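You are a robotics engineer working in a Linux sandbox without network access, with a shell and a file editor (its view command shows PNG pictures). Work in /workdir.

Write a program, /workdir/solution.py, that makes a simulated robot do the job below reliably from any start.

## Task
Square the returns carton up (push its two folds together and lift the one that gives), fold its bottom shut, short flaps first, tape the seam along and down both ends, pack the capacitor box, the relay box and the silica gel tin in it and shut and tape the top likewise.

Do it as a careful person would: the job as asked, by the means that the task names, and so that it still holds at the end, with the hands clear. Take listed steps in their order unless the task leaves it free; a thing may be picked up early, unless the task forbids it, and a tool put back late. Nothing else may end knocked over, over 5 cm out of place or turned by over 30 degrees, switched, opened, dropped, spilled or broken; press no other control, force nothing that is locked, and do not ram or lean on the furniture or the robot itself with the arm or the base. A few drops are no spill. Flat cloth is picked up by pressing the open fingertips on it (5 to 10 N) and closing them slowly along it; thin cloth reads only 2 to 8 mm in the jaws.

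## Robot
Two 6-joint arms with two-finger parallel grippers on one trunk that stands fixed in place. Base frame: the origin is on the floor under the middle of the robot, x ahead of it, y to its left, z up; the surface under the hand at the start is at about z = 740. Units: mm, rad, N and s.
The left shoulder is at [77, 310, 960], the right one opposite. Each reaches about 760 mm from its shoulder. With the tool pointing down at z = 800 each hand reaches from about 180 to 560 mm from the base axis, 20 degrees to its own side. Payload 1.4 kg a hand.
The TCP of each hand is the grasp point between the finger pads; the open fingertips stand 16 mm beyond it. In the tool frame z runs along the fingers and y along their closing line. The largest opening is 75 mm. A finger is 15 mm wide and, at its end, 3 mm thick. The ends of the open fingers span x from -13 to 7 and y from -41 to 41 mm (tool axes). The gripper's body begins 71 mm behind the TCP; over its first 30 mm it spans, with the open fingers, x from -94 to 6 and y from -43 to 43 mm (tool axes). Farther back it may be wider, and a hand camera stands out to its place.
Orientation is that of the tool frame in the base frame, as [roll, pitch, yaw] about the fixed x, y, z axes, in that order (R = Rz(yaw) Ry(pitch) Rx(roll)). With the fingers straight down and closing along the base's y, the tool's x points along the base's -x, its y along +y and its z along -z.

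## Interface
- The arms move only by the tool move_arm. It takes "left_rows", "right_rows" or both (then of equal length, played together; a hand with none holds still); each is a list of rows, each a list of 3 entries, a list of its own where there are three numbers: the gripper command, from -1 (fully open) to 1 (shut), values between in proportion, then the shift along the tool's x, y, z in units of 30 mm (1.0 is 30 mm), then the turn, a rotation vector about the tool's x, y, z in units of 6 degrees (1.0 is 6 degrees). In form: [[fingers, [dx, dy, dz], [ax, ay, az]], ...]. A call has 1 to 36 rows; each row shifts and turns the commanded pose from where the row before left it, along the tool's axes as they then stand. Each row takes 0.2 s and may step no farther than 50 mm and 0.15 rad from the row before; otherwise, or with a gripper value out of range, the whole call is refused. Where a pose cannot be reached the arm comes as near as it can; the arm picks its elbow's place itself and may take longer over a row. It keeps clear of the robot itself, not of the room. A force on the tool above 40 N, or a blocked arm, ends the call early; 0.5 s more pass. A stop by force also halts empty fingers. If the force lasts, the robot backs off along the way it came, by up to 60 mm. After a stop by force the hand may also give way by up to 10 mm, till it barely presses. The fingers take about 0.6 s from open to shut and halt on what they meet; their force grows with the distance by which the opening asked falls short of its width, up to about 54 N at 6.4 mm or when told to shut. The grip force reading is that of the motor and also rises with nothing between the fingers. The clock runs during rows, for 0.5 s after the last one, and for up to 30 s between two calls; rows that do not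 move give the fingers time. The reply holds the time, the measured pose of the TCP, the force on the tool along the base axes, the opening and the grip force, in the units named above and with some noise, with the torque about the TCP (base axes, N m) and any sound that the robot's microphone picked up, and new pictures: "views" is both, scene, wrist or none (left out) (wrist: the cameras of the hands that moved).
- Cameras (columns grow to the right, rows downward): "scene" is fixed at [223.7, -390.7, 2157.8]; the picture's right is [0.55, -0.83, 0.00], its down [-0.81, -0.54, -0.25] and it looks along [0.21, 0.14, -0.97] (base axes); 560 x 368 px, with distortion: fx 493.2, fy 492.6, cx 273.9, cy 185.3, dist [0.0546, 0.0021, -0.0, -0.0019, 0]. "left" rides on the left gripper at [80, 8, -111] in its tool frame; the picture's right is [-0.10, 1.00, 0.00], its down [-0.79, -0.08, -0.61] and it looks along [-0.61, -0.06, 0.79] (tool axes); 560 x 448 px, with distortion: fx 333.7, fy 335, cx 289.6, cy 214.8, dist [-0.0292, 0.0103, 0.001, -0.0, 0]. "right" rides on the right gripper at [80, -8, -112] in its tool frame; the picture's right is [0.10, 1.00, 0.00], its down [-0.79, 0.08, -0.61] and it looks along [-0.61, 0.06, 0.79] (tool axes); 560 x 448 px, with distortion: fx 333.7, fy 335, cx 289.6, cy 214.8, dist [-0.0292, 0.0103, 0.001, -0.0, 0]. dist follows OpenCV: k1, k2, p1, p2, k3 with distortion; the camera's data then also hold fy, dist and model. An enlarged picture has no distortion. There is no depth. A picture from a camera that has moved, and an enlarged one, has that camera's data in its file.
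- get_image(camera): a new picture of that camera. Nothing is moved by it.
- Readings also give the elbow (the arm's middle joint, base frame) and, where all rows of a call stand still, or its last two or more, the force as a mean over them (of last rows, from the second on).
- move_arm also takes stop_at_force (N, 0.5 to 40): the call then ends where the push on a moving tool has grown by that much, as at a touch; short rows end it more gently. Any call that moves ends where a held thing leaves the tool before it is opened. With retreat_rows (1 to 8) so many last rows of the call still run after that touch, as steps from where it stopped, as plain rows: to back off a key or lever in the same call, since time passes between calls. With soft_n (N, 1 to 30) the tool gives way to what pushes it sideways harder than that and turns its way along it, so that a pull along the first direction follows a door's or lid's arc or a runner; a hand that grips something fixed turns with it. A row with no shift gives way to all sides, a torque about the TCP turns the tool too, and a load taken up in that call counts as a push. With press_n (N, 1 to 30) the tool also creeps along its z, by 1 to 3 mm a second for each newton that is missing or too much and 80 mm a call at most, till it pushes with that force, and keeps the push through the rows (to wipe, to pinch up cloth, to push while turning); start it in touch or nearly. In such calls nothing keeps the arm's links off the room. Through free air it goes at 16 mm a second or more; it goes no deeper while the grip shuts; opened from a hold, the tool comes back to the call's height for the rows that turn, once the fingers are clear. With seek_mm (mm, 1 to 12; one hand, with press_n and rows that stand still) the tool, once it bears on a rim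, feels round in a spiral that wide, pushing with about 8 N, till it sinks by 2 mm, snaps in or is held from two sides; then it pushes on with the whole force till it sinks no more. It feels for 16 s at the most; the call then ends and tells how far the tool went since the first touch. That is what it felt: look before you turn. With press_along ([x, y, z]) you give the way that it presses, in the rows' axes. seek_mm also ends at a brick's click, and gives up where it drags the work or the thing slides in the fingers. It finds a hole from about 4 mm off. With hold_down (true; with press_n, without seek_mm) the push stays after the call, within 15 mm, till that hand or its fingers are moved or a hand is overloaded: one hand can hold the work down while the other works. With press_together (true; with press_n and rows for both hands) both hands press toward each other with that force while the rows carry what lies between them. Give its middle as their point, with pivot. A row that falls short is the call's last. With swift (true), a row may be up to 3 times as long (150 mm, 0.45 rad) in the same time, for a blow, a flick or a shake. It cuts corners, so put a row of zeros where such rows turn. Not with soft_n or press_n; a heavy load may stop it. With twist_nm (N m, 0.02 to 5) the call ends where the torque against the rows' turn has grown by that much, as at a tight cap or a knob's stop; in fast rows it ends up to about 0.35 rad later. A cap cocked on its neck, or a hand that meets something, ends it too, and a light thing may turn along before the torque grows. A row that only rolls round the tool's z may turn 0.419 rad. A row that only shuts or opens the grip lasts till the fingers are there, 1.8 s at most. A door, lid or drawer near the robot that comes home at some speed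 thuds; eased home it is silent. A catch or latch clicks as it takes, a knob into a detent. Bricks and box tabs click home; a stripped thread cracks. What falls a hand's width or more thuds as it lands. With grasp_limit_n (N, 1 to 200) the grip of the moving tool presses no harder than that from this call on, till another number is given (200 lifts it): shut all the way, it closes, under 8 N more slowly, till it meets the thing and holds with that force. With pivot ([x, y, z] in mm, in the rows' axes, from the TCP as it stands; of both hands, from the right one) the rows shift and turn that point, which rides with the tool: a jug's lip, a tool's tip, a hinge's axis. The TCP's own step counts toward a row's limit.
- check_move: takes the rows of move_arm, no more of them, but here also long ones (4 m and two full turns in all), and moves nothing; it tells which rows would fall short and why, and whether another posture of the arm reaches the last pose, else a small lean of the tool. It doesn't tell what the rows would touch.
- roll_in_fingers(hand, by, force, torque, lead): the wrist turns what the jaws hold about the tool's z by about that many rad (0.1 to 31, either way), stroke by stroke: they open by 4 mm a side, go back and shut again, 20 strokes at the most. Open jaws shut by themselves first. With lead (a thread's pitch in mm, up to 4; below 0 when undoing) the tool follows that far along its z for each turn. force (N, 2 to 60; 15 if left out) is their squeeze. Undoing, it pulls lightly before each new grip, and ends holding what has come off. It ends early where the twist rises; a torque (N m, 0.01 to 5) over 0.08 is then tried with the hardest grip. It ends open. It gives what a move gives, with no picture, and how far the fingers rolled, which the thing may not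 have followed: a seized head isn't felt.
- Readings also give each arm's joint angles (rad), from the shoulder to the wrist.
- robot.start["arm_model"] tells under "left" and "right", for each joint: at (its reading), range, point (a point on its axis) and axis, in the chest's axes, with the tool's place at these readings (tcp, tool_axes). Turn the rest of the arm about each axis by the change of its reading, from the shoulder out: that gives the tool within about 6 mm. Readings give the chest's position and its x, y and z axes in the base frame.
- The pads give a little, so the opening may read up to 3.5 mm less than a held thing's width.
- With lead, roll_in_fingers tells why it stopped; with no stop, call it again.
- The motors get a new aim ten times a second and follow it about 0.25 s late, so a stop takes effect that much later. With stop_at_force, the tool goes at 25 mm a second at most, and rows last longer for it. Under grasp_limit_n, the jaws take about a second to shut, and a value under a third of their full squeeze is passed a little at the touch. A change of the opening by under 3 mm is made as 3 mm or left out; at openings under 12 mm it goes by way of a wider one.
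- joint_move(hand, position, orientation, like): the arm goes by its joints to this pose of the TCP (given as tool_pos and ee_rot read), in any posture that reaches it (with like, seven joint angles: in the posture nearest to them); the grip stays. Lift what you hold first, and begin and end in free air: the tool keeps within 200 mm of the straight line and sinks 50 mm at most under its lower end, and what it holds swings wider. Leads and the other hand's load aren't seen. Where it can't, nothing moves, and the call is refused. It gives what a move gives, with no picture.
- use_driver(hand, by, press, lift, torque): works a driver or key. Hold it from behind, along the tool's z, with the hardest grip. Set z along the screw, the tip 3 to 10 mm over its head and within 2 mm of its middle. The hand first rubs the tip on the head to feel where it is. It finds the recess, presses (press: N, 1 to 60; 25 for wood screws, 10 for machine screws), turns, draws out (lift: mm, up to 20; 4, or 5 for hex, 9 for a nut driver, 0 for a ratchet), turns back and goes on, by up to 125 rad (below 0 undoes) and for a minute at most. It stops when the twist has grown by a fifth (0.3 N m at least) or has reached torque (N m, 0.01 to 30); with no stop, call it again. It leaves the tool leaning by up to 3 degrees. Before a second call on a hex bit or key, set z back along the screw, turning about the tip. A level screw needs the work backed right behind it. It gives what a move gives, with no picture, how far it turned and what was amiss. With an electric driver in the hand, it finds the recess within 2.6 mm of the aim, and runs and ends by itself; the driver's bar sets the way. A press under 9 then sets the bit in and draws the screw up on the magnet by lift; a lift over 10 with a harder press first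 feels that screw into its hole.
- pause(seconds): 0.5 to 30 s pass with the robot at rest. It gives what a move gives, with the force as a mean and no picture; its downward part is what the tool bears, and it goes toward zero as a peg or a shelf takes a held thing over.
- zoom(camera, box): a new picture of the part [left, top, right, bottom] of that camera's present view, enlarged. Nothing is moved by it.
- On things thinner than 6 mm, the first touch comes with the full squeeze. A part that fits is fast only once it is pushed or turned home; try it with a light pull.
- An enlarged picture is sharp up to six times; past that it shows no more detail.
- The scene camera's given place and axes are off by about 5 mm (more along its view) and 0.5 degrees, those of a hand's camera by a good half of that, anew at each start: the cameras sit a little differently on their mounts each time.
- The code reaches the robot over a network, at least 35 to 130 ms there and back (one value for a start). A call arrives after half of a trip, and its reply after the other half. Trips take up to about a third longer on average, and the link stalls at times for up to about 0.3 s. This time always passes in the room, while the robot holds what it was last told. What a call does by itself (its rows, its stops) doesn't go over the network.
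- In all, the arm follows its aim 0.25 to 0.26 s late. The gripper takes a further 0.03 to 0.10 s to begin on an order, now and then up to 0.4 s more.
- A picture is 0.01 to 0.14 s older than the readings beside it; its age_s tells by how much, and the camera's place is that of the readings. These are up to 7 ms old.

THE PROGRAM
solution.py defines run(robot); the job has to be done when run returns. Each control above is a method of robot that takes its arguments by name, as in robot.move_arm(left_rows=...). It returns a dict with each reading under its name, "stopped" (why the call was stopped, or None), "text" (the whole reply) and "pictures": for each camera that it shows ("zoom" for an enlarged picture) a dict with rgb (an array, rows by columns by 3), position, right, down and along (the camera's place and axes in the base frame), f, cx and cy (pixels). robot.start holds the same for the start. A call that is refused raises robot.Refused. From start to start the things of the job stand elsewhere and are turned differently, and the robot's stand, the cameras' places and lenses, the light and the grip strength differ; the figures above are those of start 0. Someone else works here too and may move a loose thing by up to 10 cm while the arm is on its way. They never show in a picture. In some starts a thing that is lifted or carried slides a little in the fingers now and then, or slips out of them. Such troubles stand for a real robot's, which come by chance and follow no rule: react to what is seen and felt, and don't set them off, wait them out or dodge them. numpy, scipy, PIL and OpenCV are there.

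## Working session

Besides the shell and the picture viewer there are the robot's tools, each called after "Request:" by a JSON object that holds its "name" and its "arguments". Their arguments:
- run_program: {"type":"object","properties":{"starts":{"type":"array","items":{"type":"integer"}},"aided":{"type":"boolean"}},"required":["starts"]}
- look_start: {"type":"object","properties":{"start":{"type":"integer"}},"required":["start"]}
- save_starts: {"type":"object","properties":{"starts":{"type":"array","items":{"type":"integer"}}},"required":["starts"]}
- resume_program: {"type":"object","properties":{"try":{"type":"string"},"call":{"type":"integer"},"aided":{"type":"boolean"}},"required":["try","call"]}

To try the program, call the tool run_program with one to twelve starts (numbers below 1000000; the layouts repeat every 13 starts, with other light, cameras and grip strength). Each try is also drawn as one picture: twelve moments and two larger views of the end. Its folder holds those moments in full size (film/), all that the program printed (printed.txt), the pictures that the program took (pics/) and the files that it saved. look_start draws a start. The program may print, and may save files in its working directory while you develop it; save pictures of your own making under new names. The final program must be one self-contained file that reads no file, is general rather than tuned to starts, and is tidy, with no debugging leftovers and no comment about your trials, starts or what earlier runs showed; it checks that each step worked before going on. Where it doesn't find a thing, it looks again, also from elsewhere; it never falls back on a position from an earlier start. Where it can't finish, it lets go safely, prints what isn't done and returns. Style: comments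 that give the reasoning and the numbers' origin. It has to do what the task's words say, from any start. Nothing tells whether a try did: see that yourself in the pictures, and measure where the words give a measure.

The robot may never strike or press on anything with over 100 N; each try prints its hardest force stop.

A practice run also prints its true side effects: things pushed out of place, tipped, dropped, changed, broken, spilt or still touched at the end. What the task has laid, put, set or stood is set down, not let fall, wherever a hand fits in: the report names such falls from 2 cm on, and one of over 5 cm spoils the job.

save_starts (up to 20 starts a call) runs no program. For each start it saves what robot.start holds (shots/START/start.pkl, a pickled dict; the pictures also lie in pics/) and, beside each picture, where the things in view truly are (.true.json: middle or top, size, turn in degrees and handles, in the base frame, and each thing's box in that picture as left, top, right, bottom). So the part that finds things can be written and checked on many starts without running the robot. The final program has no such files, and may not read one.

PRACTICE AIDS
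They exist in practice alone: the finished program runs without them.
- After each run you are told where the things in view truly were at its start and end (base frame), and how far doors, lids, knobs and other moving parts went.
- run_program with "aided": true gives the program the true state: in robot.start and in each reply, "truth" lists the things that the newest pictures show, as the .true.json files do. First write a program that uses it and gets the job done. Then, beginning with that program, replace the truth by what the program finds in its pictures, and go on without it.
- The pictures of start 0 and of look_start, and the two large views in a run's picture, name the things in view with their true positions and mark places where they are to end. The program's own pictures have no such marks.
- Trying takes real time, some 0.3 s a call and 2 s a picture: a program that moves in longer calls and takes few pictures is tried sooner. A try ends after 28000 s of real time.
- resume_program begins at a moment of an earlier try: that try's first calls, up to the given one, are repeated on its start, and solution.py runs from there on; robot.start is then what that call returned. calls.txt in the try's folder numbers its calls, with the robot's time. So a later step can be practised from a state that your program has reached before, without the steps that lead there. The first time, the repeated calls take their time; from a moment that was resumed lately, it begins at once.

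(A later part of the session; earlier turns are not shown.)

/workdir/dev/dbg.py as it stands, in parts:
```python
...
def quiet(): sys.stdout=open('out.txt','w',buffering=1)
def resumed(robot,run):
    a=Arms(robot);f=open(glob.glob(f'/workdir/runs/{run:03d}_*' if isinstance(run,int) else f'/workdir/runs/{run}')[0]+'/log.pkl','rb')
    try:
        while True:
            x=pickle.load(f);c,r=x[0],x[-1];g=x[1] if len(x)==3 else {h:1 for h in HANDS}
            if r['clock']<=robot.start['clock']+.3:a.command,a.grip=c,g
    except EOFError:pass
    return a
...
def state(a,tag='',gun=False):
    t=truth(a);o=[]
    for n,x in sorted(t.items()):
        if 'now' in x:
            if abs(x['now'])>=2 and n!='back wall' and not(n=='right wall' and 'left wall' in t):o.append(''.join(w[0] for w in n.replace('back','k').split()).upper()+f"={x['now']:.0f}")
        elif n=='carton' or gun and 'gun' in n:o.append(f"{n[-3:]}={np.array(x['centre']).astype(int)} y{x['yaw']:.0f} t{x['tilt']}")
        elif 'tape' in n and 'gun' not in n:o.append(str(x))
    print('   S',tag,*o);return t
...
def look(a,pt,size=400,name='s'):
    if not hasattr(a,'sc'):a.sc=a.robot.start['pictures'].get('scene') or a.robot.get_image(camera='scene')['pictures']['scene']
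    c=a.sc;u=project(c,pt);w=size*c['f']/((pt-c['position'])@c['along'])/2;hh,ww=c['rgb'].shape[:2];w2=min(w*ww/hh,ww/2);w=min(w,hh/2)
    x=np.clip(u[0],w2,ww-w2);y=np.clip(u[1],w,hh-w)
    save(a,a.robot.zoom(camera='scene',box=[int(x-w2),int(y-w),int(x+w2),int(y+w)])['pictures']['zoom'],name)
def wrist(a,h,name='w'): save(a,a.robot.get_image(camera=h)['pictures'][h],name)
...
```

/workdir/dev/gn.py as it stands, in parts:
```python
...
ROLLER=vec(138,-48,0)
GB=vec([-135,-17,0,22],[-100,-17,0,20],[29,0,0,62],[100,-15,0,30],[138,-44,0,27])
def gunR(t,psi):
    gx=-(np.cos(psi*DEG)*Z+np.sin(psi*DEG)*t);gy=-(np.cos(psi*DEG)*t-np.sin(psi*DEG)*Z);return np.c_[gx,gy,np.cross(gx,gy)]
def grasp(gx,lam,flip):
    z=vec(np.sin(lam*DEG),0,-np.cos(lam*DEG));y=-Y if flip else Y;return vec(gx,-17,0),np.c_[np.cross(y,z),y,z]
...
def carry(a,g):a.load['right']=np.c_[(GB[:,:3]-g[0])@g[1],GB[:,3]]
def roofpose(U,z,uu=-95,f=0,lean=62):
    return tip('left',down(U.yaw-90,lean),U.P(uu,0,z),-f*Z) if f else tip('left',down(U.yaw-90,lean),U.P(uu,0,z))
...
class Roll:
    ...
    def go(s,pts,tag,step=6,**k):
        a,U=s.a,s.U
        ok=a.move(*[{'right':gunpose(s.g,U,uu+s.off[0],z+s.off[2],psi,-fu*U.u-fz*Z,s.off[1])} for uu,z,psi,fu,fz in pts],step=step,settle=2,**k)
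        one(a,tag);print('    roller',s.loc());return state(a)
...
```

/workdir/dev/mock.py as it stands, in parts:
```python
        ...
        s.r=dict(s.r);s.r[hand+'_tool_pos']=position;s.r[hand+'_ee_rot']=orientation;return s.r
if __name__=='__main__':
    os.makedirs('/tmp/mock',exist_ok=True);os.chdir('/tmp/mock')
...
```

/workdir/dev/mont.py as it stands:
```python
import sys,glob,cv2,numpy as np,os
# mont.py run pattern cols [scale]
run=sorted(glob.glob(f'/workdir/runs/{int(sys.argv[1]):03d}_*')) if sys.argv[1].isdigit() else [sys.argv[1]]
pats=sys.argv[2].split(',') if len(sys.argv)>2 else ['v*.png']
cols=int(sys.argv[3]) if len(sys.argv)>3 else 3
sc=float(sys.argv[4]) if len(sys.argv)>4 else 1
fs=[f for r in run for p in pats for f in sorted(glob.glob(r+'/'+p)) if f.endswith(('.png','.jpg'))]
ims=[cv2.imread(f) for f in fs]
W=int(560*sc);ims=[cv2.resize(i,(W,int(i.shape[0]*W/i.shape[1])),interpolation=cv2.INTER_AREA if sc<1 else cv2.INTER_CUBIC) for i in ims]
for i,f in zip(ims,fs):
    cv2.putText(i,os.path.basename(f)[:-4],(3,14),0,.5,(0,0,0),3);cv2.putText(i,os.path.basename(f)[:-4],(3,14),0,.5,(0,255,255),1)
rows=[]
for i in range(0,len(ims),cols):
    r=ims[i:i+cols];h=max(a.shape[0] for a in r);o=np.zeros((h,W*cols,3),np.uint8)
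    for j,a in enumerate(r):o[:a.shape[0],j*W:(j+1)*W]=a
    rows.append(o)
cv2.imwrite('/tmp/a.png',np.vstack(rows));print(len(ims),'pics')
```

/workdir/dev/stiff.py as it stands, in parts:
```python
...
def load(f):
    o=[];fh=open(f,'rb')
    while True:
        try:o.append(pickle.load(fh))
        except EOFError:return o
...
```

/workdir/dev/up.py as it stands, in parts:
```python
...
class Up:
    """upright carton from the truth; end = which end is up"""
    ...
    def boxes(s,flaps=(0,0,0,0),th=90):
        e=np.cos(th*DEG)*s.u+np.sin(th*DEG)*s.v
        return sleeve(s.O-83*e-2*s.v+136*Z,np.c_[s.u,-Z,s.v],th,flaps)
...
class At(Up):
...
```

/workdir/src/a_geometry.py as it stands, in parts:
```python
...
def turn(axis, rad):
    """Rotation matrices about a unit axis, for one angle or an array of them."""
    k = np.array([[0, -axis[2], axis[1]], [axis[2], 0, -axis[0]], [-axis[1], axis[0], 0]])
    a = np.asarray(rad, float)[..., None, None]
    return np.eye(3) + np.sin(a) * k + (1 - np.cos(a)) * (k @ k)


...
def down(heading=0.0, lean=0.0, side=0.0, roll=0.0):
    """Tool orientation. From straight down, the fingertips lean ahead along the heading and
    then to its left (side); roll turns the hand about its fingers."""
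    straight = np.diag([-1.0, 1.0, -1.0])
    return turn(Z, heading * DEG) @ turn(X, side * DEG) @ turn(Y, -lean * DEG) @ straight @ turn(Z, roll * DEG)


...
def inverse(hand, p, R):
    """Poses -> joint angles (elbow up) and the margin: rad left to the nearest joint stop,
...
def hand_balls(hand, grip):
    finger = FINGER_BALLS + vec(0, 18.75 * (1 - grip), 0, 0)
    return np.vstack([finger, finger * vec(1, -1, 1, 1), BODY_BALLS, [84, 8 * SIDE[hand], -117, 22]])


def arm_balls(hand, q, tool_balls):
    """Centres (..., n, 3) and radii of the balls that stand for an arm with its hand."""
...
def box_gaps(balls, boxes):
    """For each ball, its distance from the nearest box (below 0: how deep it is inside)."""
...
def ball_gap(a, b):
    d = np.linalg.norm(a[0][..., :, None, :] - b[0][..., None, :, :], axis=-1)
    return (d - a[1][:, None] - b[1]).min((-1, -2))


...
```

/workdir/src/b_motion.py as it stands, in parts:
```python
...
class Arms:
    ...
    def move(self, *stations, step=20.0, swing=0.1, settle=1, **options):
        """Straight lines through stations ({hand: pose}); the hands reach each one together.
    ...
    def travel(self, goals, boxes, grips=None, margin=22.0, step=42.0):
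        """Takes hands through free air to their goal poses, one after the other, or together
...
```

View /tmp/a.png

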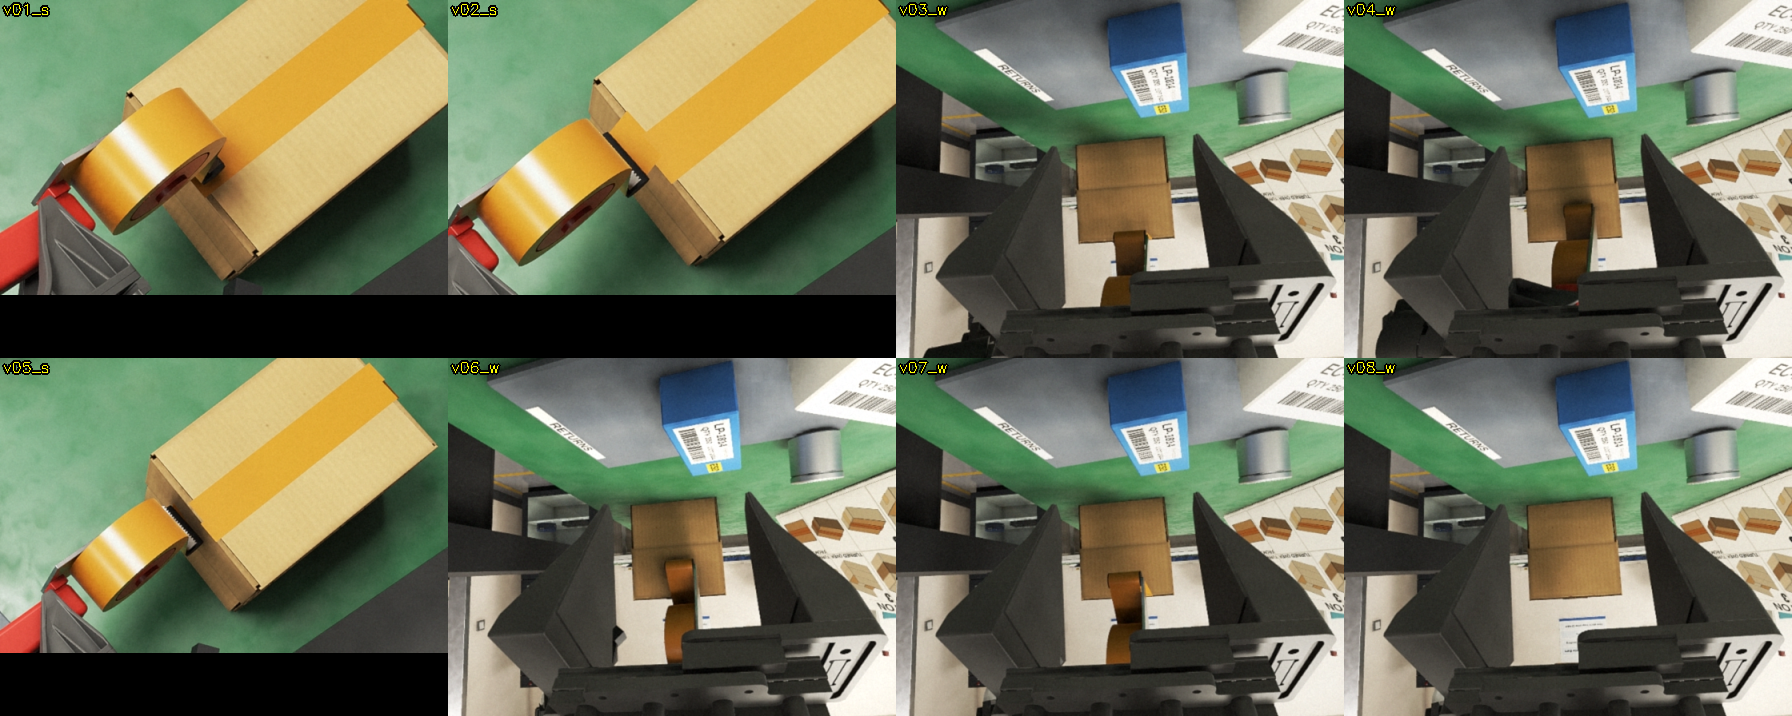

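```bash
cd /workdir; cat > /tmp/s1.py <<'E'
import sys; sys.path.insert(0,'/workdir/dev')
from gn import *
def gunballs(g):return np.c_[(GB[:,:3]-g[0])@g[1],GB[:,3]]
def search(x,y,yaw,hz,lam=0,psi=60):
    U=At(x,y,yaw);g=grasp(-60,lam,1)
    qs=[];m=9
    for uu,z in((-150,hz+15),(-138,hz-55),(-165,hz-55)):
        R=gunR(-U.u,psi)@g[1];p=U.P(uu,0,z)-R@((ROLLER-g[0])@g[1]);q,s=inverse('right',p,R);qs.append(q);m=min(m,s)
    if m<.05:return m*100,None
    B=arm_balls('right',np.array(qs),np.vstack([hand_balls('right',.4),gunballs(g)]))
    fx=box_gaps(B,FIXED).min()
    B=(B[0].reshape(-1,3),np.tile(B[1],3))
    C=[(hd,ln,sd) for hd in range(-120,1,15) for ln in(20,30,40,50,60) for sd in(0,)]
    Rs=np.array([down(yaw+hd,ln,sd) for hd,ln,sd in C]);best=(-99,)
    for uu in(-80,-40,0,40,80):
        for vv in(-50,0,50):
            P=U.P(uu,vv,hz);q,s=inverse('left',P-Rs@FINGERTIP,Rs);ok=s>.05
            if not ok.any():continue
            L=arm_balls('left',q[ok],hand_balls('left',1));gap=np.minimum(ball_gap(L,B),100*s[ok]+15)
            top=np.delete(box_gaps(L,[box(U.P(0,0,hz/2),(244,174,hz),np.c_[U.u,U.v,Z])]),FINGERTIP_BALLS+[4,5,14,15],-1).min(-1)
            gap=np.minimum(gap,top*3+15)
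            i=gap.argmax()
            if gap[i]>best[0]:best=(round(gap[i]),uu,vv,np.array(C)[ok][i].tolist())
    return round(min(m*100,fx)),best
for hz in(187,102):
  for yaw in(-15,0,15,30,45):
    for x,y in((445,-200),(445,-140),(445,-70),(400,-140),(400,-70)):
        print(hz,yaw,x,y,search(x,y,yaw,hz))
E
python3 /tmp/s1.py
```

```text
187 -15 445 -200 (11, (-4, -80, -50, [-45, 30, 0]))
187 -15 445 -140 (np.float64(-13.963159587103577), None)
187 -15 445 -70 (np.float64(-44.550215961297965), None)
187 -15 400 -140 (np.float64(-3.404397408858699), None)
187 -15 400 -70 (np.float64(-34.939981568271605), None)
187 0 445 -200 (41, (-7, -80, -50, [-60, 30, 0]))
187 0 445 -140 (21, (11, -80, -50, [-45, 30, 0]))
187 0 445 -70 (np.float64(-10.733018650732731), None)
187 0 400 -140 (29, (13, -80, -50, [-30, 30, 0]))
187 0 400 -70 (np.float64(-3.6726350337672216), None)
187 15 445 -200 (54, (-26, -80, 50, [-45, 50, 0]))
187 15 445 -140 (50, (-14, -80, -50, [-15, 50, 0]))
187 15 445 -70 (27, (6, -80, -50, [-15, 40, 0]))
187 15 400 -140 (41, (-8, -80, 50, [-105, 50, 0]))
187 15 400 -70 (32, (-3, -80, -50, [-15, 50, 0]))
187 30 445 -200 (40, (-2, -80, 50, [-105, 40, 0]))
187 30 445 -140 (49, (7, -40, 50, [-105, 50, 0]))
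187 30 445 -70 (62, (1, -80, -50, [-75, 30, 0]))
187 30 400 -140 (47, (12, -80, 50, [-120, 40, 0]))
187 30 400 -70 (52, (2, -80, 0, [-30, 50, 0]))
187 45 445 -200 (22, (32, -40, 50, [-120, 50, 0]))
187 45 445 -140 (37, (32, -40, 50, [-120, 50, 0]))
187 45 445 -70 (45, (21, -40, 50, [-120, 60, 0]))
187 45 400 -140 (37, (38, 0, 50, [-120, 50, 0]))
187 45 400 -70 (45, (21, -40, 50, [-120, 60, 0]))
102 -15 445 -200 (13, (1, -80, -50, [-75, 30, 0]))
102 -15 445 -140 (np.float64(-12.604965996916178), None)
102 -15 445 -70 (np.float64(-43.32986501572344), None)
102 -15 400 -140 (np.float64(-1.991076121862875), None)
102 -15 400 -70 (np.float64(-33.679441883175514), None)
102 0 445 -200 (23, (10, -80, -50, [-45, 30, 0]))
102 0 445 -140 (23, (28, -80, -50, [-30, 20, 0]))
102 0 445 -70 (np.float64(-9.358423653514876), None)
102 0 400 -140 (23, (27, -80, -50, [-30, 20, 0]))
102 0 400 -70 (np.float64(-2.260769718466179), None)
102 15 445 -200 (23, (1, -80, -50, [-75, 30, 0]))
102 15 445 -140 (23, (21, -80, -50, [-30, 40, 0]))
102 15 445 -70 (23, (25, -80, -50, [-30, 40, 0]))
102 15 400 -140 (23, (13, -80, -50, [-30, 40, 0]))
102 15 400 -70 (23, (0, -80, -50, [-45, 40, 0]))
102 30 445 -200 (np.float64(0.4575086481844348), None)
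102 30 445 -140 (17, (31, -40, 50, [-120, 50, 0]))
102 30 445 -70 (23, (18, -80, -50, [-30, 50, 0]))
102 30 400 -140 (-1, (32, -40, 50, [-120, 50, 0]))
102 30 400 -70 (-1, (7, -40, 50, [-105, 50, 0]))
102 45 445 -200 (np.float64(-31.17317667180575), None)
102 45 445 -140 (np.float64(-9.908429964623133), None)
102 45 445 -70 (8, (31, -40, 50, [-120, 50, 0]))
102 45 400 -140 (np.float64(-10.422536209213584), None)
102 45 400 -70 (-4, (22, -40, 50, [-120, 60, 0]))
```

```bash
cd /workdir; cat > /tmp/s2.py <<'E'
import sys; sys.path.insert(0,'/workdir/dev')
from gn import *
rng=np.random.default_rng(0)
def gunballs(g):return np.c_[(GB[:,:3]-g[0])@g[1],GB[:,3]]
def search(x,y,yaw,hz,lam=0,psi=55,gx=-60,flip=1):
    U=At(x,y,yaw);g=grasp(gx,lam,flip)
    qs=[];m=9
    for uu,z in((-150,hz+15),(-138,hz-55)):
        R=gunR(-U.u,psi)@g[1];p=U.P(uu,0,z)-R@((ROLLER-g[0])@g[1]);q,s=inverse('right',p,R);qs.append(q);m=min(m,s)
    if m<.03:return round(m*100)
    B=arm_balls('right',np.array(qs),np.vstack([hand_balls('right',.4),gunballs(g)]));nb=len(B[1])
    fx=box_gaps(B,FIXED).min()
    B=(B[0].reshape(-1,3),np.tile(B[1],2));CB=[box(U.P(0,0,hz/2),(244,174,hz),np.c_[U.u,U.v,Z])]
    def ev(C):
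        Rs=turn(Z,(yaw+C[:,2])*DEG)@turn(Y,-C[:,3]*DEG)@np.diag([-1.,1,-1])@turn(Z,C[:,4]*DEG)
        P=U.O+C[:,:1]*U.u+C[:,1:2]*U.v+hz*Z;q,s=inverse('left',P-Rs@FINGERTIP,Rs)
        L=arm_balls('left',q,hand_balls('left',1));gap=np.minimum(ball_gap(L,B),300*s+15)
        top=np.delete(box_gaps(L,CB),FINGERTIP_BALLS+[4,5,14,15,2,3,12,13],-1).min(-1)
        return np.minimum(gap,top*5+25),L
    lo,hi=vec(-100,-65,-150,0,-180),vec(100,65,30,70,180)
    C=rng.uniform(lo,hi,(1500,5))
    for it in range(4):
        s,L=ev(C);k=np.argsort(-s)[:12];b=s[k[0]],C[k[0]],L[0][k[0]]
        C=np.clip(np.vstack([C[k],np.repeat(C[k],30,0)+rng.normal(size=(360,5))*(hi-lo)*.08/(1+it)]),lo,hi)
    d=np.linalg.norm(b[2][:,None]-B[0],axis=-1)-L[1][:,None]-B[1];i,j=np.unravel_index(d.argmin(),d.shape)
    return round(min(m*100,fx)),round(b[0]),np.round(b[1]).astype(int),int(i),int(j%nb)
if __name__=='__main__':
  for hz in(187,102):
    for x,y,yaw in((445,-140,0),(445,-140,15),(480,-100,15),(445,-100,30),(445,-140,45)):
      for lam,gx in((-25,-80),(0,-60),(25,-60),(50,-70)):
        print(hz,x,y,yaw,'lam',lam,search(x,y,yaw,hz,lam,55,gx))
E
time python3 /tmp/s2.py
```

```text
187 445 -140 0 lam -25 (30, 18, array([-92, -65,   8,  37, -27]), 40, 52)
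187 445 -140 0 lam 0 (25, 4, array([-92, -65, -43,  24, -22]), 40, 42)
187 445 -140 0 lam 25 -50
187 445 -140 0 lam 50 -112
187 445 -140 15 lam -25 (15, 2, array([-95, -65, -70,  27, -31]), 28, 38)
187 445 -140 15 lam 0 (54, -18, array([-100,  -63,  -32,   35,   74]), 35, 35)
187 445 -140 15 lam 25 0
187 445 -140 15 lam 50 -72
187 480 -100 15 lam -25 (28, -1, array([-40, -65, -27,  32, 116]), 40, 52)
187 480 -100 15 lam 0 (39, -2, array([-98, -65, -35,  17, 143]), 39, 43)
187 480 -100 15 lam 25 -19
187 480 -100 15 lam 50 -93
187 445 -100 30 lam -25 (8, 11, array([-45,  38, -74,  31, -67]), 28, 39)
187 445 -100 30 lam 0 (60, 2, array([ -80,   65,  -81,   24, -106]), 40, 36)
187 445 -100 30 lam 25 (30, -10, array([ -83,   62, -143,   70, -163]), 42, 36)
187 445 -100 30 lam 50 -46
187 445 -140 45 lam -25 -11
187 445 -140 45 lam 0 (44, 63, array([ -27,   65, -150,   70, -159]), 43, 36)
187 445 -140 45 lam 25 (50, 61, array([ -25,   65, -150,   64, -167]), 42, 36)
187 445 -140 45 lam 50 (12, 45, array([ -67,   64, -150,   67, -175]), 43, 22)
102 445 -140 0 lam -25 (10, 34, array([-65, -63,   0,  23,  -7]), 39, 45)
102 445 -140 0 lam 0 (23, 24, array([-69, -62, -54,  24, -26]), 40, 43)
102 445 -140 0 lam 25 -35
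102 445 -140 0 lam 50 -98
102 445 -140 15 lam -25 -10
102 445 -140 15 lam 0 (23, 10, array([-74, -65, -18,  34, -27]), 40, 52)
102 445 -140 15 lam 25 (17, 16, array([  7, -26,  -4,  65, 116]), 42, 44)
102 445 -140 15 lam 50 -56
102 480 -100 15 lam -25 (7, 25, array([-63, -62,  10,  38, -27]), 40, 52)
102 480 -100 15 lam 0 (23, 24, array([-71, -64, -24,  32,   8]), 43, 52)
102 480 -100 15 lam 25 -3
102 480 -100 15 lam 50 -78
102 445 -100 30 lam -25 -21
102 445 -100 30 lam 0 (23, 31, array([-33, -55, -67,  35, -37]), 40, 52)
102 445 -100 30 lam 25 (23, 1, array([-100,   65, -120,   59, -177]), 43, 32)
102 445 -100 30 lam 50 -28
102 445 -140 45 lam -25 -63
102 445 -140 45 lam 0 -4
102 445 -140 45 lam 25 (23, 63, array([ -66,   65, -143,   69,  -51]), 26, 38)
102 445 -140 45 lam 50 (23, 40, array([ -13,   63, -150,   70, -122]), 43, 9)
real	1m12.493s
user	0m25.496s
sys	0m46.955s
```

```bash
cd /workdir; cat > solution.py <<'E'
import sys; sys.path.insert(0,'/workdir/dev')
from gn import *
def run(robot):
    quiet()
    a=resumed(robot,'044_start6');U=Up(a,mock=(451,-148,-85))
    g=grasp(-60,0,1);carry(a,g);r=Roll(a,U,g);r.off[1]=0;go=r.go
    a.move({'left':roofpose(U,250,-160)},step=10);state(a,'left off')
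    a.travel({'left':(vec(470,330,850),down(-90,45))},U.boxes((90,90,90,90))+[box((550,260,765),(250,250,60))])
    go([(10,215,10,0,0)],'up');r.off[1]=22
    go([(10,215,10,0,0),(10,203,10,0,6)],'side22');go([(-25,203,10,0,6)],'side22');look(a,U.P(-40,0,180),250)
    go([(-25,215,10,0,0)],'up');r.off[1]=-20
    go([(-25,215,10,0,0),(-25,203,10,0,6)],'side-20');go([(-60,203,10,0,6)],'side-20');look(a,U.P(-40,0,180),250)
    go([(-60,215,10,0,0)],'up');r.off[1]=-4
    go([(-60,215,10,0,0),(-60,203,10,0,5)],'mid');go([(-75,203,10,0,5)],'mid')
    for p in(-10,-25,-35,-45,-55,-62):
        go([(-75,203,p,0,5)],f'cut{p}')
        if p in(-45,-62):look(a,U.P(-40,0,180),250)
    go([(-75,250,-50,0,0)],'up');wrist(a,'left');look(a,U.P(-40,0,180),250)
    go([(-60,330,-20,0,0)],'up');wrist(a,'left');look(a,U.P(-40,0,180),250)
E
python3 dev/mock.py 6 44 359
```

```text
mock end     roller [-67.1  10.3 369.9]
```

Request:
{"name": "resume_program", "arguments": {"try": "044_start6", "call": 182, "aided": true}}

```text
start 6: the program ran to its end; ended at 416 s after 47 calls; force stops 0; side effects: w gun is still touched; picture: runs/048_start6/film.png
truly, at the start (base frame, mm): returns carton middle [491.0, -7.0, 742.0], turned -85.0 degrees; capacitor box middle [599.0, 328.0, 769.0], turned -21.0 degrees; returns carton inside top [446.0, -11.0, 828.0], turned -85.0 degrees; relay box middle [494.0, 263.0, 766.0], turned -79.0 degrees; silica gel tin middle [611.0, 190.0, 769.0], turned -178.0 degrees; returns carton front bottom flap middle [397.0, -15.0, 742.0], turned to 0.0 degrees (shut 90.0, open 0.0); returns carton left bottom flap middle [398.0, 21.0, 749.0], turned to 0.0 degrees (shut 90.0, open 0.0); returns carton back bottom flap middle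 [412.0, -184.0, 752.0], turned to 0.0 degrees (shut 90.0, open 0.0); returns carton left wall middle [488.0, 28.0, 749.0], turned to 2.0 degrees (shut 90.0, open 0.0); returns carton back wall middle [505.0, -176.0, 752.0], turned to 178.0 degrees (shut 90.0, open 0.0); returns carton left top flap middle [578.0, 36.0, 749.0], turned to 0.0 degrees (shut 90.0, open 0.0); returns carton front top flap middle [584.0, 1.0, 742.0], turned to 0.0 degrees (shut 90.0, open 0.0); returns board middle [492.0, 263.0, 744.0], turned -79.0 degrees; returns carton back top flap middle [599.0, -168.0, 752.0], turned to 0.0 degrees (shut 90.0, open 0.0)
truly, at the end (base frame, mm): returns carton middle [365.0, -153.0, 876.0], turned -85.0 degrees; capacitor box middle [599.0, 328.0, 769.0], turned -21.0 degrees; relay box middle [494.0, 263.0, 766.0], turned -79.0 degrees; silica gel tin middle [611.0, 190.0, 769.0], turned -178.0 degrees; red tape gun middle [449.0, -187.0, 1176.0], turned 107.0 degrees; returns board middle [492.0, 263.0, 744.0], turned -79.0 degrees; returns carton back bottom flap middle [495.0, -146.0, 927.0], turned to 90.2 degrees (shut 90.0, open 0.0); returns carton front bottom flap middle [408.0, -150.0, 927.0], turned to 90.3 degrees (shut 90.0, open 0.0); returns carton right bottom flap middle [459.0, -226.0, 923.0], turned to 90.0 degrees (shut 90.0, open 0.0); returns carton left bottom flap middle [444.0, -70.0, 923.0], turned to 90.0 degrees (shut 90.0, open 0.0); returns carton left wall middle [442.0, -27.0, 876.0], turned to 88.7 degrees (shut 90.0, open 0.0); returns carton right wall middle [462.0, -269.0, 876.0], turned to 88.7 degrees (shut 90.0, open 0.0); returns carton back wall middle [538.0, -143.0, 876.0], turned to 91.3 degrees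 (shut 90.0, open 0.0); returns carton left top flap middle [442.0, -27.0, 787.0], turned to 0.4 degrees (shut 90.0, open 0.0)
truly, parts that move: returns carton front bottom flap turns from 90 (shut) to 0 (open) degrees: 0 at the start, 0 to 90.3 on the way, 90.3 at the end; returns carton left bottom flap turns from 90 (shut) to 0 (open) degrees: 0 at the start, 0 to 90 on the way, 90 at the end; returns carton back bottom flap turns from 90 (shut) to 0 (open) degrees: 0 at the start, 0 to 90.3 on the way, 90.2 at the end; returns carton left wall turns from 90 (shut) to 0 (open) degrees: 2 at the start, 2 to 88.7 on the way, 88.7 at the end; returns carton back wall turns from 90 (shut) to 0 (open) degrees: 178 at the start, 91.3 to 178 on the way, 91.3 at the end; returns carton left top flap turns from 90 (shut) to 0 (open) degrees: 0 at the start, 0 to 0.4 on the way, 0.4 at the end; returns carton front top flap turns from 90 (shut) to 0 (open) degrees: 0 at the start, -6.1 to 2.2 on the way, 2.2 at the end; returns carton back top flap turns from 90 (shut) to 0 (open) degrees: 0 at the start, 0 to 0.5 on the way, 0.5 at the end
```

```bash
cd /workdir; sed 's/ | l [^|]*|/ |/; s/KBF=90 //; s/FBF=90 LBF=90//' runs/048_start6/out.txt | grep -v '^   S'; python3 dev/mont.py 048 'v*.png' 4 .8
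```

```text
up t=368 | r [ 467 -151 1160] e=[ -2   2 -18] F=[ 2  1 -2] w=21.8
    roller [  7.3  -1.1 216.3]
side22 t=371 | r [ 489 -148 1153] e=[-1  3  4] F=[0 0 1] w=21.8
    roller [  4.2  24.8 209.5]
side22 t=373 | r [ 487 -116 1153] e=[0 0 3] F=[-2 -1  0] w=21.8
    roller [-26.4  25.6 208.9]
up t=376 | r [ 486 -114 1160] e=[ -2   2 -17] F=[-1 -1 -5] w=21.8
    roller [-28.1  21.9 216.4]
side-20 t=379 | r [ 445 -118 1152] e=[-1  2  3] F=[-1 -1  3] w=21.8
    roller [-29.4 -17.2 208.4]
side-20 t=382 | r [ 442  -84 1151] e=[0 1 2] F=[-1 -1  0] w=21.8
    roller [-62.2 -16.4 207.7]
up t=384 | r [ 441  -84 1159] e=[ -1   1 -15] F=[-1 -2 -5] w=21.8
    roller [-62.3 -20.3 215.8]
   | heard: snap, rip
mid t=386 | r [ 457  -83 1152] e=[-2  1  1] F=[1 2 1] w=21.8
    roller [-64.5  -2.4 208.5]
   | heard: rip
mid t=388 | r [ 456  -69 1152] e=[-1 -1  0] F=[-2 -1  0] w=21.8
    roller [-76.7  -1.1 208.3]
cut-10 t=391 | r [ 464 -138 1146] e=[0 2 5] F=[1 1 0] w=21.8
    roller [-76.2   3.4 212.9]
cut-25 t=394 | r [ 468 -185 1124] e=[1 2 7] F=[1 0 0] w=21.8
    roller [-75.5   4.8 214.4]
cut-35 t=396 | r [ 471 -213 1102] e=[1 2 8] F=[0 1 1] w=21.8
    roller [-74.1   3.7 214.2]
cut-45 t=399 | r [ 472 -234 1084] e=[ 0  4 16] F=[-1  0  5] w=21.8
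    roller [-72.4   5.9 216.7]
cut-55 t=401 | r [ 475 -256 1077] e=[ 2  1 37] F=[-1 -2 10] w=21.8
    roller [-69.7  16.5 237.8]
cut-62 t=403 | r [ 476 -270 1067] e=[ 1 -4 50] F=[-2 -3 13] w=21.8
    roller [-65.5  20.4 250.5]
up t=408 | r [ 471 -244 1096] e=[ -2   1 -22] F=[ 0 -1 -5] w=21.8
    roller [-78.3  -5.1 252.6]
   | heard: snap
up t=415 | r [ 464 -185 1249] e=[ -2   0 -20] F=[-1  0 -5] w=21.8
    roller [-62.3  -7.8 332.1]
8 pics
```

View /tmp/a.png

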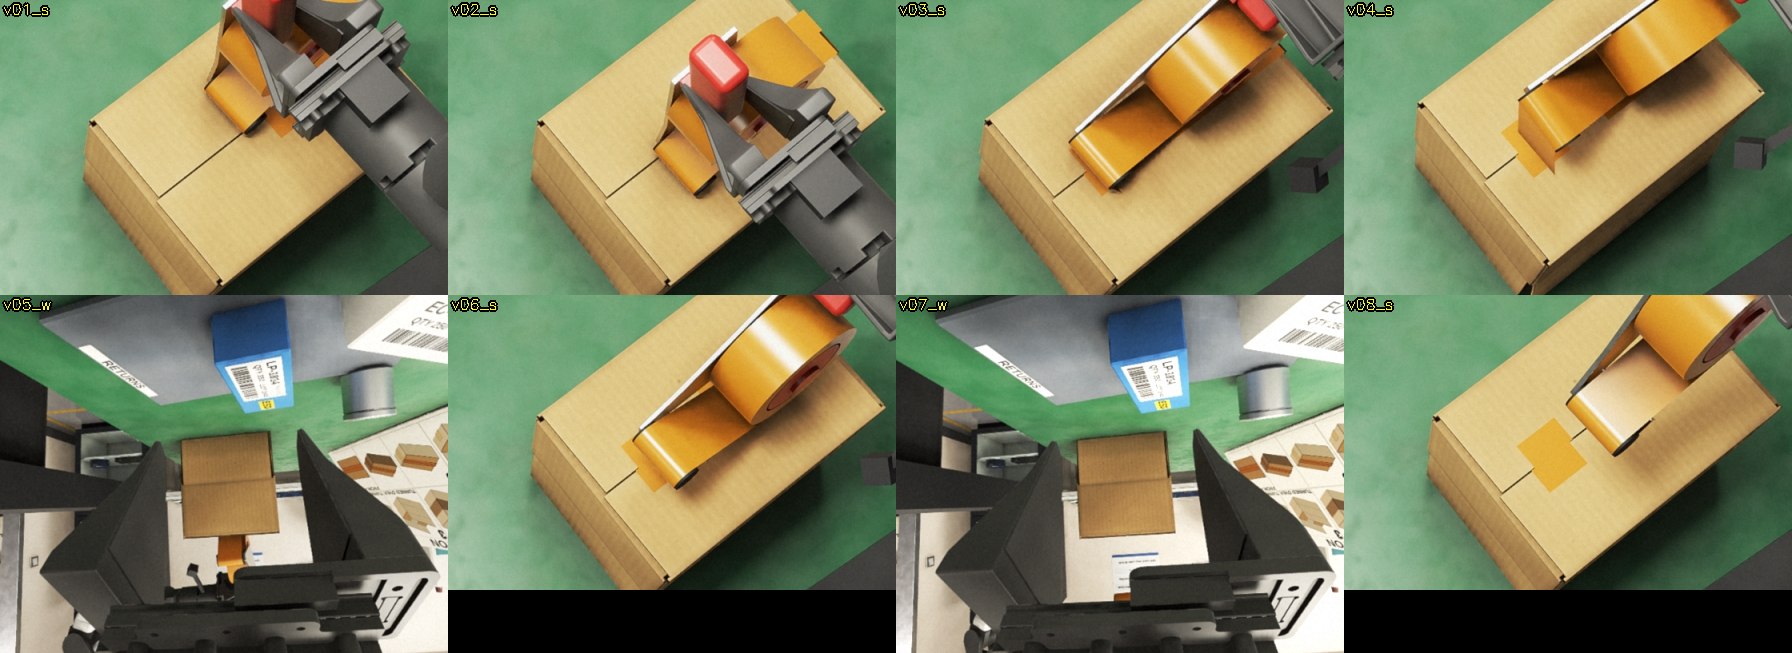

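```bash
cd /workdir; cat > solution.py <<'E'
import sys; sys.path.insert(0,'/workdir/dev')
from gn import *
def run(robot):
    quiet()
    a=resumed(robot,'044_start6');U=Up(a,mock=(451,-148,-85))
    g=grasp(-60,0,1);carry(a,g);r=Roll(a,U,g);r.off[1]=-2;go=r.go
    a.move({'left':roofpose(U,250,-160)},step=10);state(a,'left off')
    a.travel({'left':(vec(470,330,850),down(-90,45))},U.boxes((90,90,90,90))+[box((550,260,765),(250,250,60))])
    go([(-40,201,25,0,6)],'top');r.off[1]=-8;go([(-80,201,45,0,6),(-110,201,55,0,6)],'top')
    go([(-130,201,60,0,3),(-155,201,60,0,0)],'edge');look(a,U.P(-100,0,180),250)
    go([(-160,172,70,0,0)],'out')
    go([(-135,172,70,0,0)],'wall');go([(-120,155,70,0,0)],'wall');wrist(a,'left')
    go([(-95,140,70,0,0)],'fast',step=25);go([(-70,125,70,0,0)],'fast',step=25)
    wrist(a,'left');look(a,U.P(-80,0,180),300)
    go([(-190,150,40,0,0)],'away');wrist(a,'left')
    go([(-220,280,20,0,0)],'away');wrist(a,'left')
E
python3 dev/mock.py 6 44 359
```

```text
mock end     roller [-224.     3.5  310
```

Request:
{"name": "resume_program", "arguments": {"try": "044_start6", "call": 182, "aided": true}}

```text
start 6: the program ran to its end; ended at 403 s after 31 calls; force stops 0; side effects: w gun is still touched; picture: runs/049_start6/film.png
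truly, at the start (base frame, mm): returns carton middle [491.0, -7.0, 742.0], turned -85.0 degrees; capacitor box middle [599.0, 328.0, 769.0], turned -21.0 degrees; returns carton inside top [446.0, -11.0, 828.0], turned -85.0 degrees; relay box middle [494.0, 263.0, 766.0], turned -79.0 degrees; silica gel tin middle [611.0, 190.0, 769.0], turned -178.0 degrees; returns carton front bottom flap middle [397.0, -15.0, 742.0], turned to 0.0 degrees (shut 90.0, open 0.0); returns carton left bottom flap middle [398.0, 21.0, 749.0], turned to 0.0 degrees (shut 90.0, open 0.0); returns carton back bottom flap middle [412.0, -184.0, 752.0], turned to 0.0 degrees (shut 90.0, open 0.0); returns carton left wall middle [488.0, 28.0, 749.0], turned to 2.0 degrees (shut 90.0, open 0.0); returns carton back wall middle [505.0, -176.0, 752.0], turned to 178.0 degrees (shut 90.0, open 0.0); returns carton left top flap middle [578.0, 36.0, 749.0], turned to 0.0 degrees (shut 90.0, open 0.0); returns carton front top flap middle [584.0, 1.0, 742.0], turned to 0.0 degrees (shut 90.0, open 0.0); returns board middle [492.0, 263.0, 744.0], turned -79.0 degrees; returns carton back top flap middle [599.0, -168.0, 752.0], turned to 0.0 degrees (shut 90.0, open 0.0)
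truly, at the end (base frame, mm): returns carton middle [370.0, -221.0, 876.0], turned -82.0 degrees; capacitor box middle [599.0, 328.0, 769.0], turned -21.0 degrees; returns carton inside top [456.0, -209.0, 921.0], turned -82.0 degrees; relay box middle [494.0, 263.0, 766.0], turned -79.0 degrees; silica gel tin middle [611.0, 190.0, 769.0], turned -178.0 degrees; red tape gun middle [431.0, 76.0, 1168.0], turned -86.0 degrees; returns board middle [492.0, 263.0, 744.0], turned -79.0 degrees; returns carton left bottom flap middle [445.0, -133.0, 923.0], turned to 90.0 degrees (shut 90.0, open 0.0); returns carton left wall middle [440.0, -90.0, 876.0], turned to 88.7 degrees (shut 90.0, open 0.0); returns carton left top flap middle [440.0, -91.0, 787.0], turned to 0.4 degrees (shut 90.0, open 0.0); returns carton back bottom flap middle [500.0, -207.0, 927.0], turned to 90.3 degrees (shut 90.0, open 0.0); returns carton front bottom flap middle [413.0, -215.0, 927.0], turned to 90.2 degrees (shut 90.0, open 0.0); shielding bag middle [760.0, 670.0, 805.0]
truly, parts that move: returns carton front bottom flap turns from 90 (shut) to 0 (open) degrees: 0 at the start, 0 to 90.3 on the way, 90.2 at the end; returns carton left bottom flap turns from 90 (shut) to 0 (open) degrees: 0 at the start, 0 to 90 on the way, 90 at the end; returns carton back bottom flap turns from 90 (shut) to 0 (open) degrees: 0 at the start, 0 to 90.3 on the way, 90.3 at the end; returns carton left wall turns from 90 (shut) to 0 (open) degrees: 2 at the start, 2 to 88.7 on the way, 88.7 at the end; returns carton back wall turns from 90 (shut) to 0 (open) degrees: 178 at the start, 91.3 to 178 on the way, 91.3 at the end; returns carton left top flap turns from 90 (shut) to 0 (open) degrees: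 0 at the start, 0 to 0.4 on the way, 0.4 at the end; returns carton front top flap turns from 90 (shut) to 0 (open) degrees: 0 at the start, 0 to 1.1 on the way, 1.1 at the end; returns carton back top flap turns from 90 (shut) to 0 (open) degrees: 0 at the start, 0 to 1.2 on the way, 1.2 at the end
```

```bash
cd /workdir; sed 's/ | l [^|]*|/ |/; s/KBF=90 //; s/FBF=90 LBF=90//' runs/049_start6/out.txt; python3 dev/mont.py 049 'v*.png' 3
```

```text
   S left off ton=[ 365 -154  876] y-85 t90  LW=89
   | heard: rip, rip
top t=370 | r [ 456  -50 1142] e=[-1  0  1] F=[-1 -2  1] w=21.8
    roller [-46.3  -0.3 204.6]
   S  ton=[ 365 -154  876] y-85 t90  LW=89
   | heard: rip, rip, rip, rip
top t=377 | r [ 438  108 1084] e=[ 1 -2 -2] F=[ 0 -2  0] w=21.8
    roller [-115.8   -7.3  198. ]
   S  ton=[ 365 -154  876] y-85 t90  LW=89
edge t=380 | r [ 432  167 1075] e=[ 0  3 -7] F=[-2 -2 -4] w=21.8
    roller [-159.8   -6.5  203.5]
   S  ton=[ 365 -154  876] y-85 t90  LW=89
out t=384 | r [ 430  192 1017] e=[ 0  3 -7] F=[-1 -2 -4] w=21.8
    roller [-164.1   -6.8  176.1]
   S  ton=[ 365 -154  876] y-85 t90  LW=89 RBF=90
wall t=386 | r [ 433  167 1015] e=[ 0  3 -8] F=[ 0  2 -4] w=21.8
    roller [-138.7   -7.5  175.7]
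   S  ton=[ 365 -154  876] y-85 t90  LW=89 RBF=90
wall t=388 | r [433 154 998] e=[-1  4 -8] F=[ 1  3 -5] w=21.8
    roller [-125.    -7.1  158.3]
   S  ton=[ 366 -167  876] y-84 t90  LW=89 RBF=90
fast t=389 | r [436 128 982] e=[-1  3 -8] F=[ 1  3 -4] w=21.8
    roller [-98.9  -7.  143. ]
   S  ton=[ 368 -195  876] y-83 t90  LW=89 RBF=90
fast t=391 | r [438 103 967] e=[-1  3 -8] F=[ 0  2 -5] w=21.8
    roller [-74.3  -7.4 127.7]
   S  ton=[ 370 -221  876] y-82 t90  LW=89 RBF=90
   | heard: snap
away t=396 | r [ 434  149 1070] e=[ 0  3 -7] F=[ 0 -1 -5] w=21.8
    roller [-195.2   -6.1  154.8]
   S  ton=[ 370 -221  876] y-82 t90  LW=89
away t=403 | r [ 437  112 1225] e=[ 0  3 -9] F=[ 0 -1 -5] w=21.8
    roller [-223.6   -7.5  284.6]
   S  ton=[ 370 -221  876] y-82 t90  LW=89
6 pics
```

View /tmp/a.png

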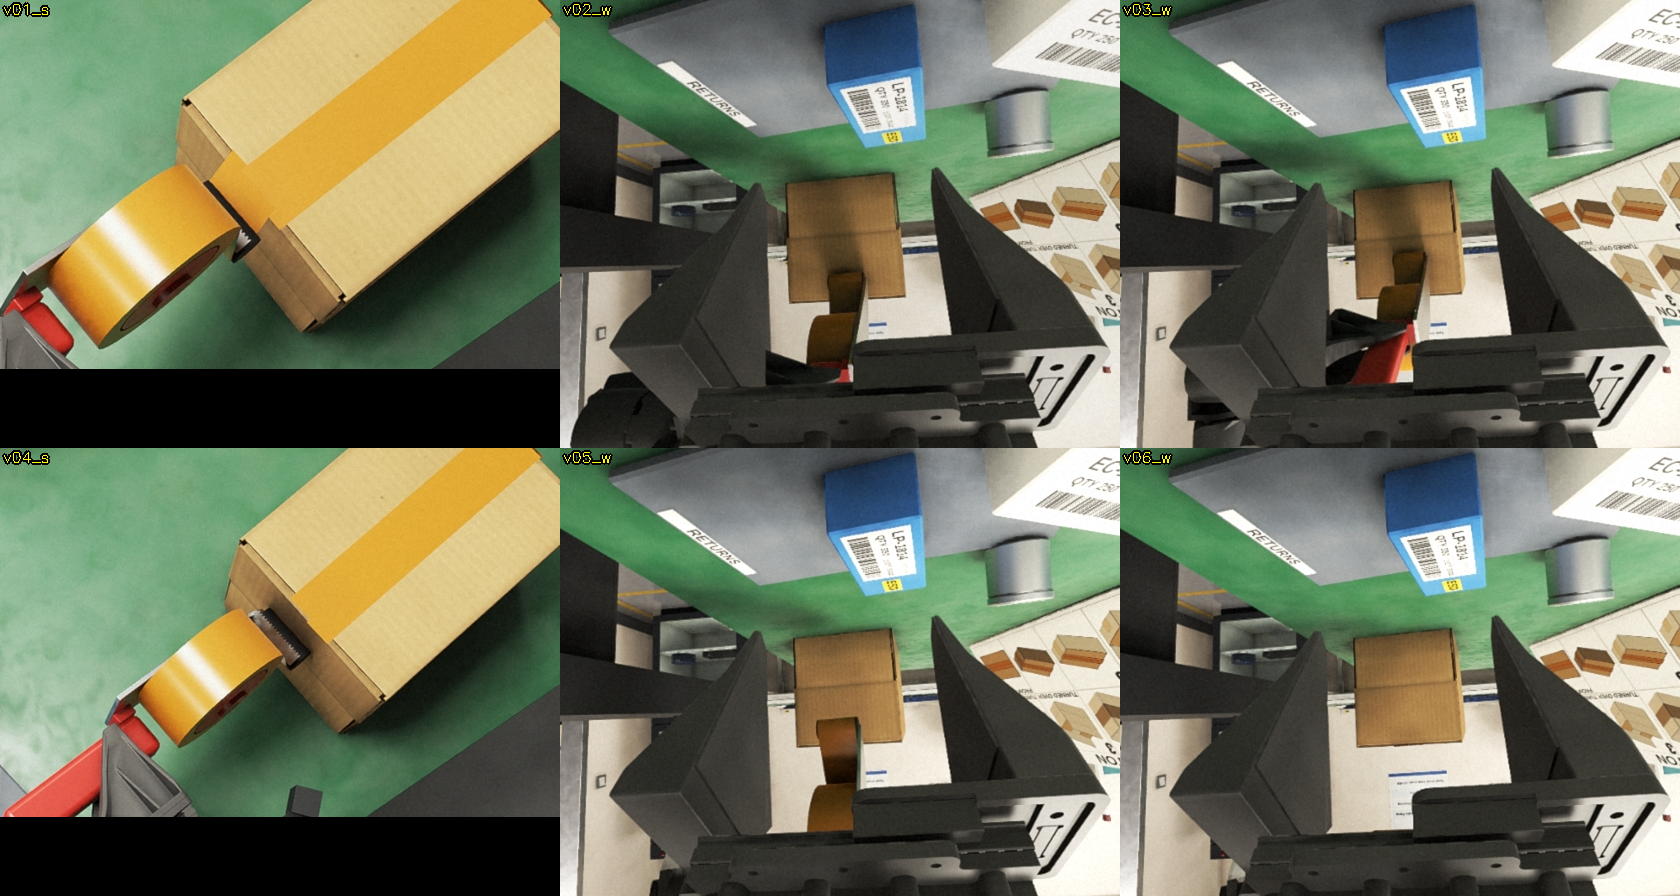

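```bash
cd /workdir; python3 -c "
import pickle,numpy as np,json,cv2
np.set_printoptions(precision=2,suppress=True)
ims=[]
for s in range(13):
    d=pickle.load(open(f'shots/{s}/start.pkl','rb'));c=d['pictures']['scene']
    print(s,np.round(c['position']),np.array(c['along']),np.array(c['right']),round(c['f']),c['rgb'].shape[:2],[k for k in c if k not in('rgb','position','along','right','down','f')] if s==0 else '')
    i=cv2.resize(c['rgb'][:,:,::-1],(476,313));cv2.putText(i,str(s),(4,20),0,.7,(0,0,255),2);ims.append(i)
ims+=[ims[0]*0]*3
cv2.imwrite('/tmp/a.png',np.vstack([np.hstack(ims[i:i+4]) for i in range(0,16,4)]))"
```

```text
0 [ 224. -391. 2158.] [ 0.21  0.14 -0.97] [ 0.55 -0.83  0.  ] 493 (368, 560) ['cx', 'cy', 'fy', 'dist', 'model', 'age_s']
1 [ 178. -630. 1532.] [ 0.3   0.54 -0.79] [ 0.87 -0.48  0.  ] 490 (368, 560) 
2 [ 481.  146. 1738.] [ 0.04 -0.24 -0.97] [-0.98 -0.18  0.  ] 366 (368, 560) 
3 [ 325.  105. 1863.] [ 0.15 -0.27 -0.95] [-0.88 -0.47  0.  ] 417 (368, 560) 
4 [ 319. -508. 1768.] [ 0.17  0.2  -0.96] [ 0.76 -0.65  0.  ] 472 (368, 560) 
5 [ 323.  121. 1856.] [ 0.14 -0.23 -0.96] [-0.85 -0.52  0.  ] 379 (368, 560) 
6 [ 332.  166. 1839.] [ 0.22 -0.14 -0.97] [-0.54 -0.84  0.  ] 446 (368, 560) 
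7 [ 211. -359. 1732.] [ 0.16  0.25 -0.96] [ 0.84 -0.55  0.  ] 466 (368, 560) 
8 [ 324.  416. 2120.] [ 0.1  -0.41 -0.91] [-0.97 -0.24  0.  ] 493 (368, 560) 
9 [ 316.  250. 1804.] [ 0.15 -0.41 -0.9 ] [-0.94 -0.34  0.  ] 449 (368, 560) 
10 [ 284.  124. 1777.] [ 0.18 -0.27 -0.94] [-0.83 -0.56  0.  ] 374 (368, 560) 
11 [ 429.  -93. 1778.] [ 0.13 -0.04 -0.99] [-0.29 -0.96  0.  ] 356 (368, 560) 
12 [ 220.  109. 1858.] [ 0.31 -0.07 -0.95] [-0.22 -0.97  0.  ] 385 (368, 560) 
```

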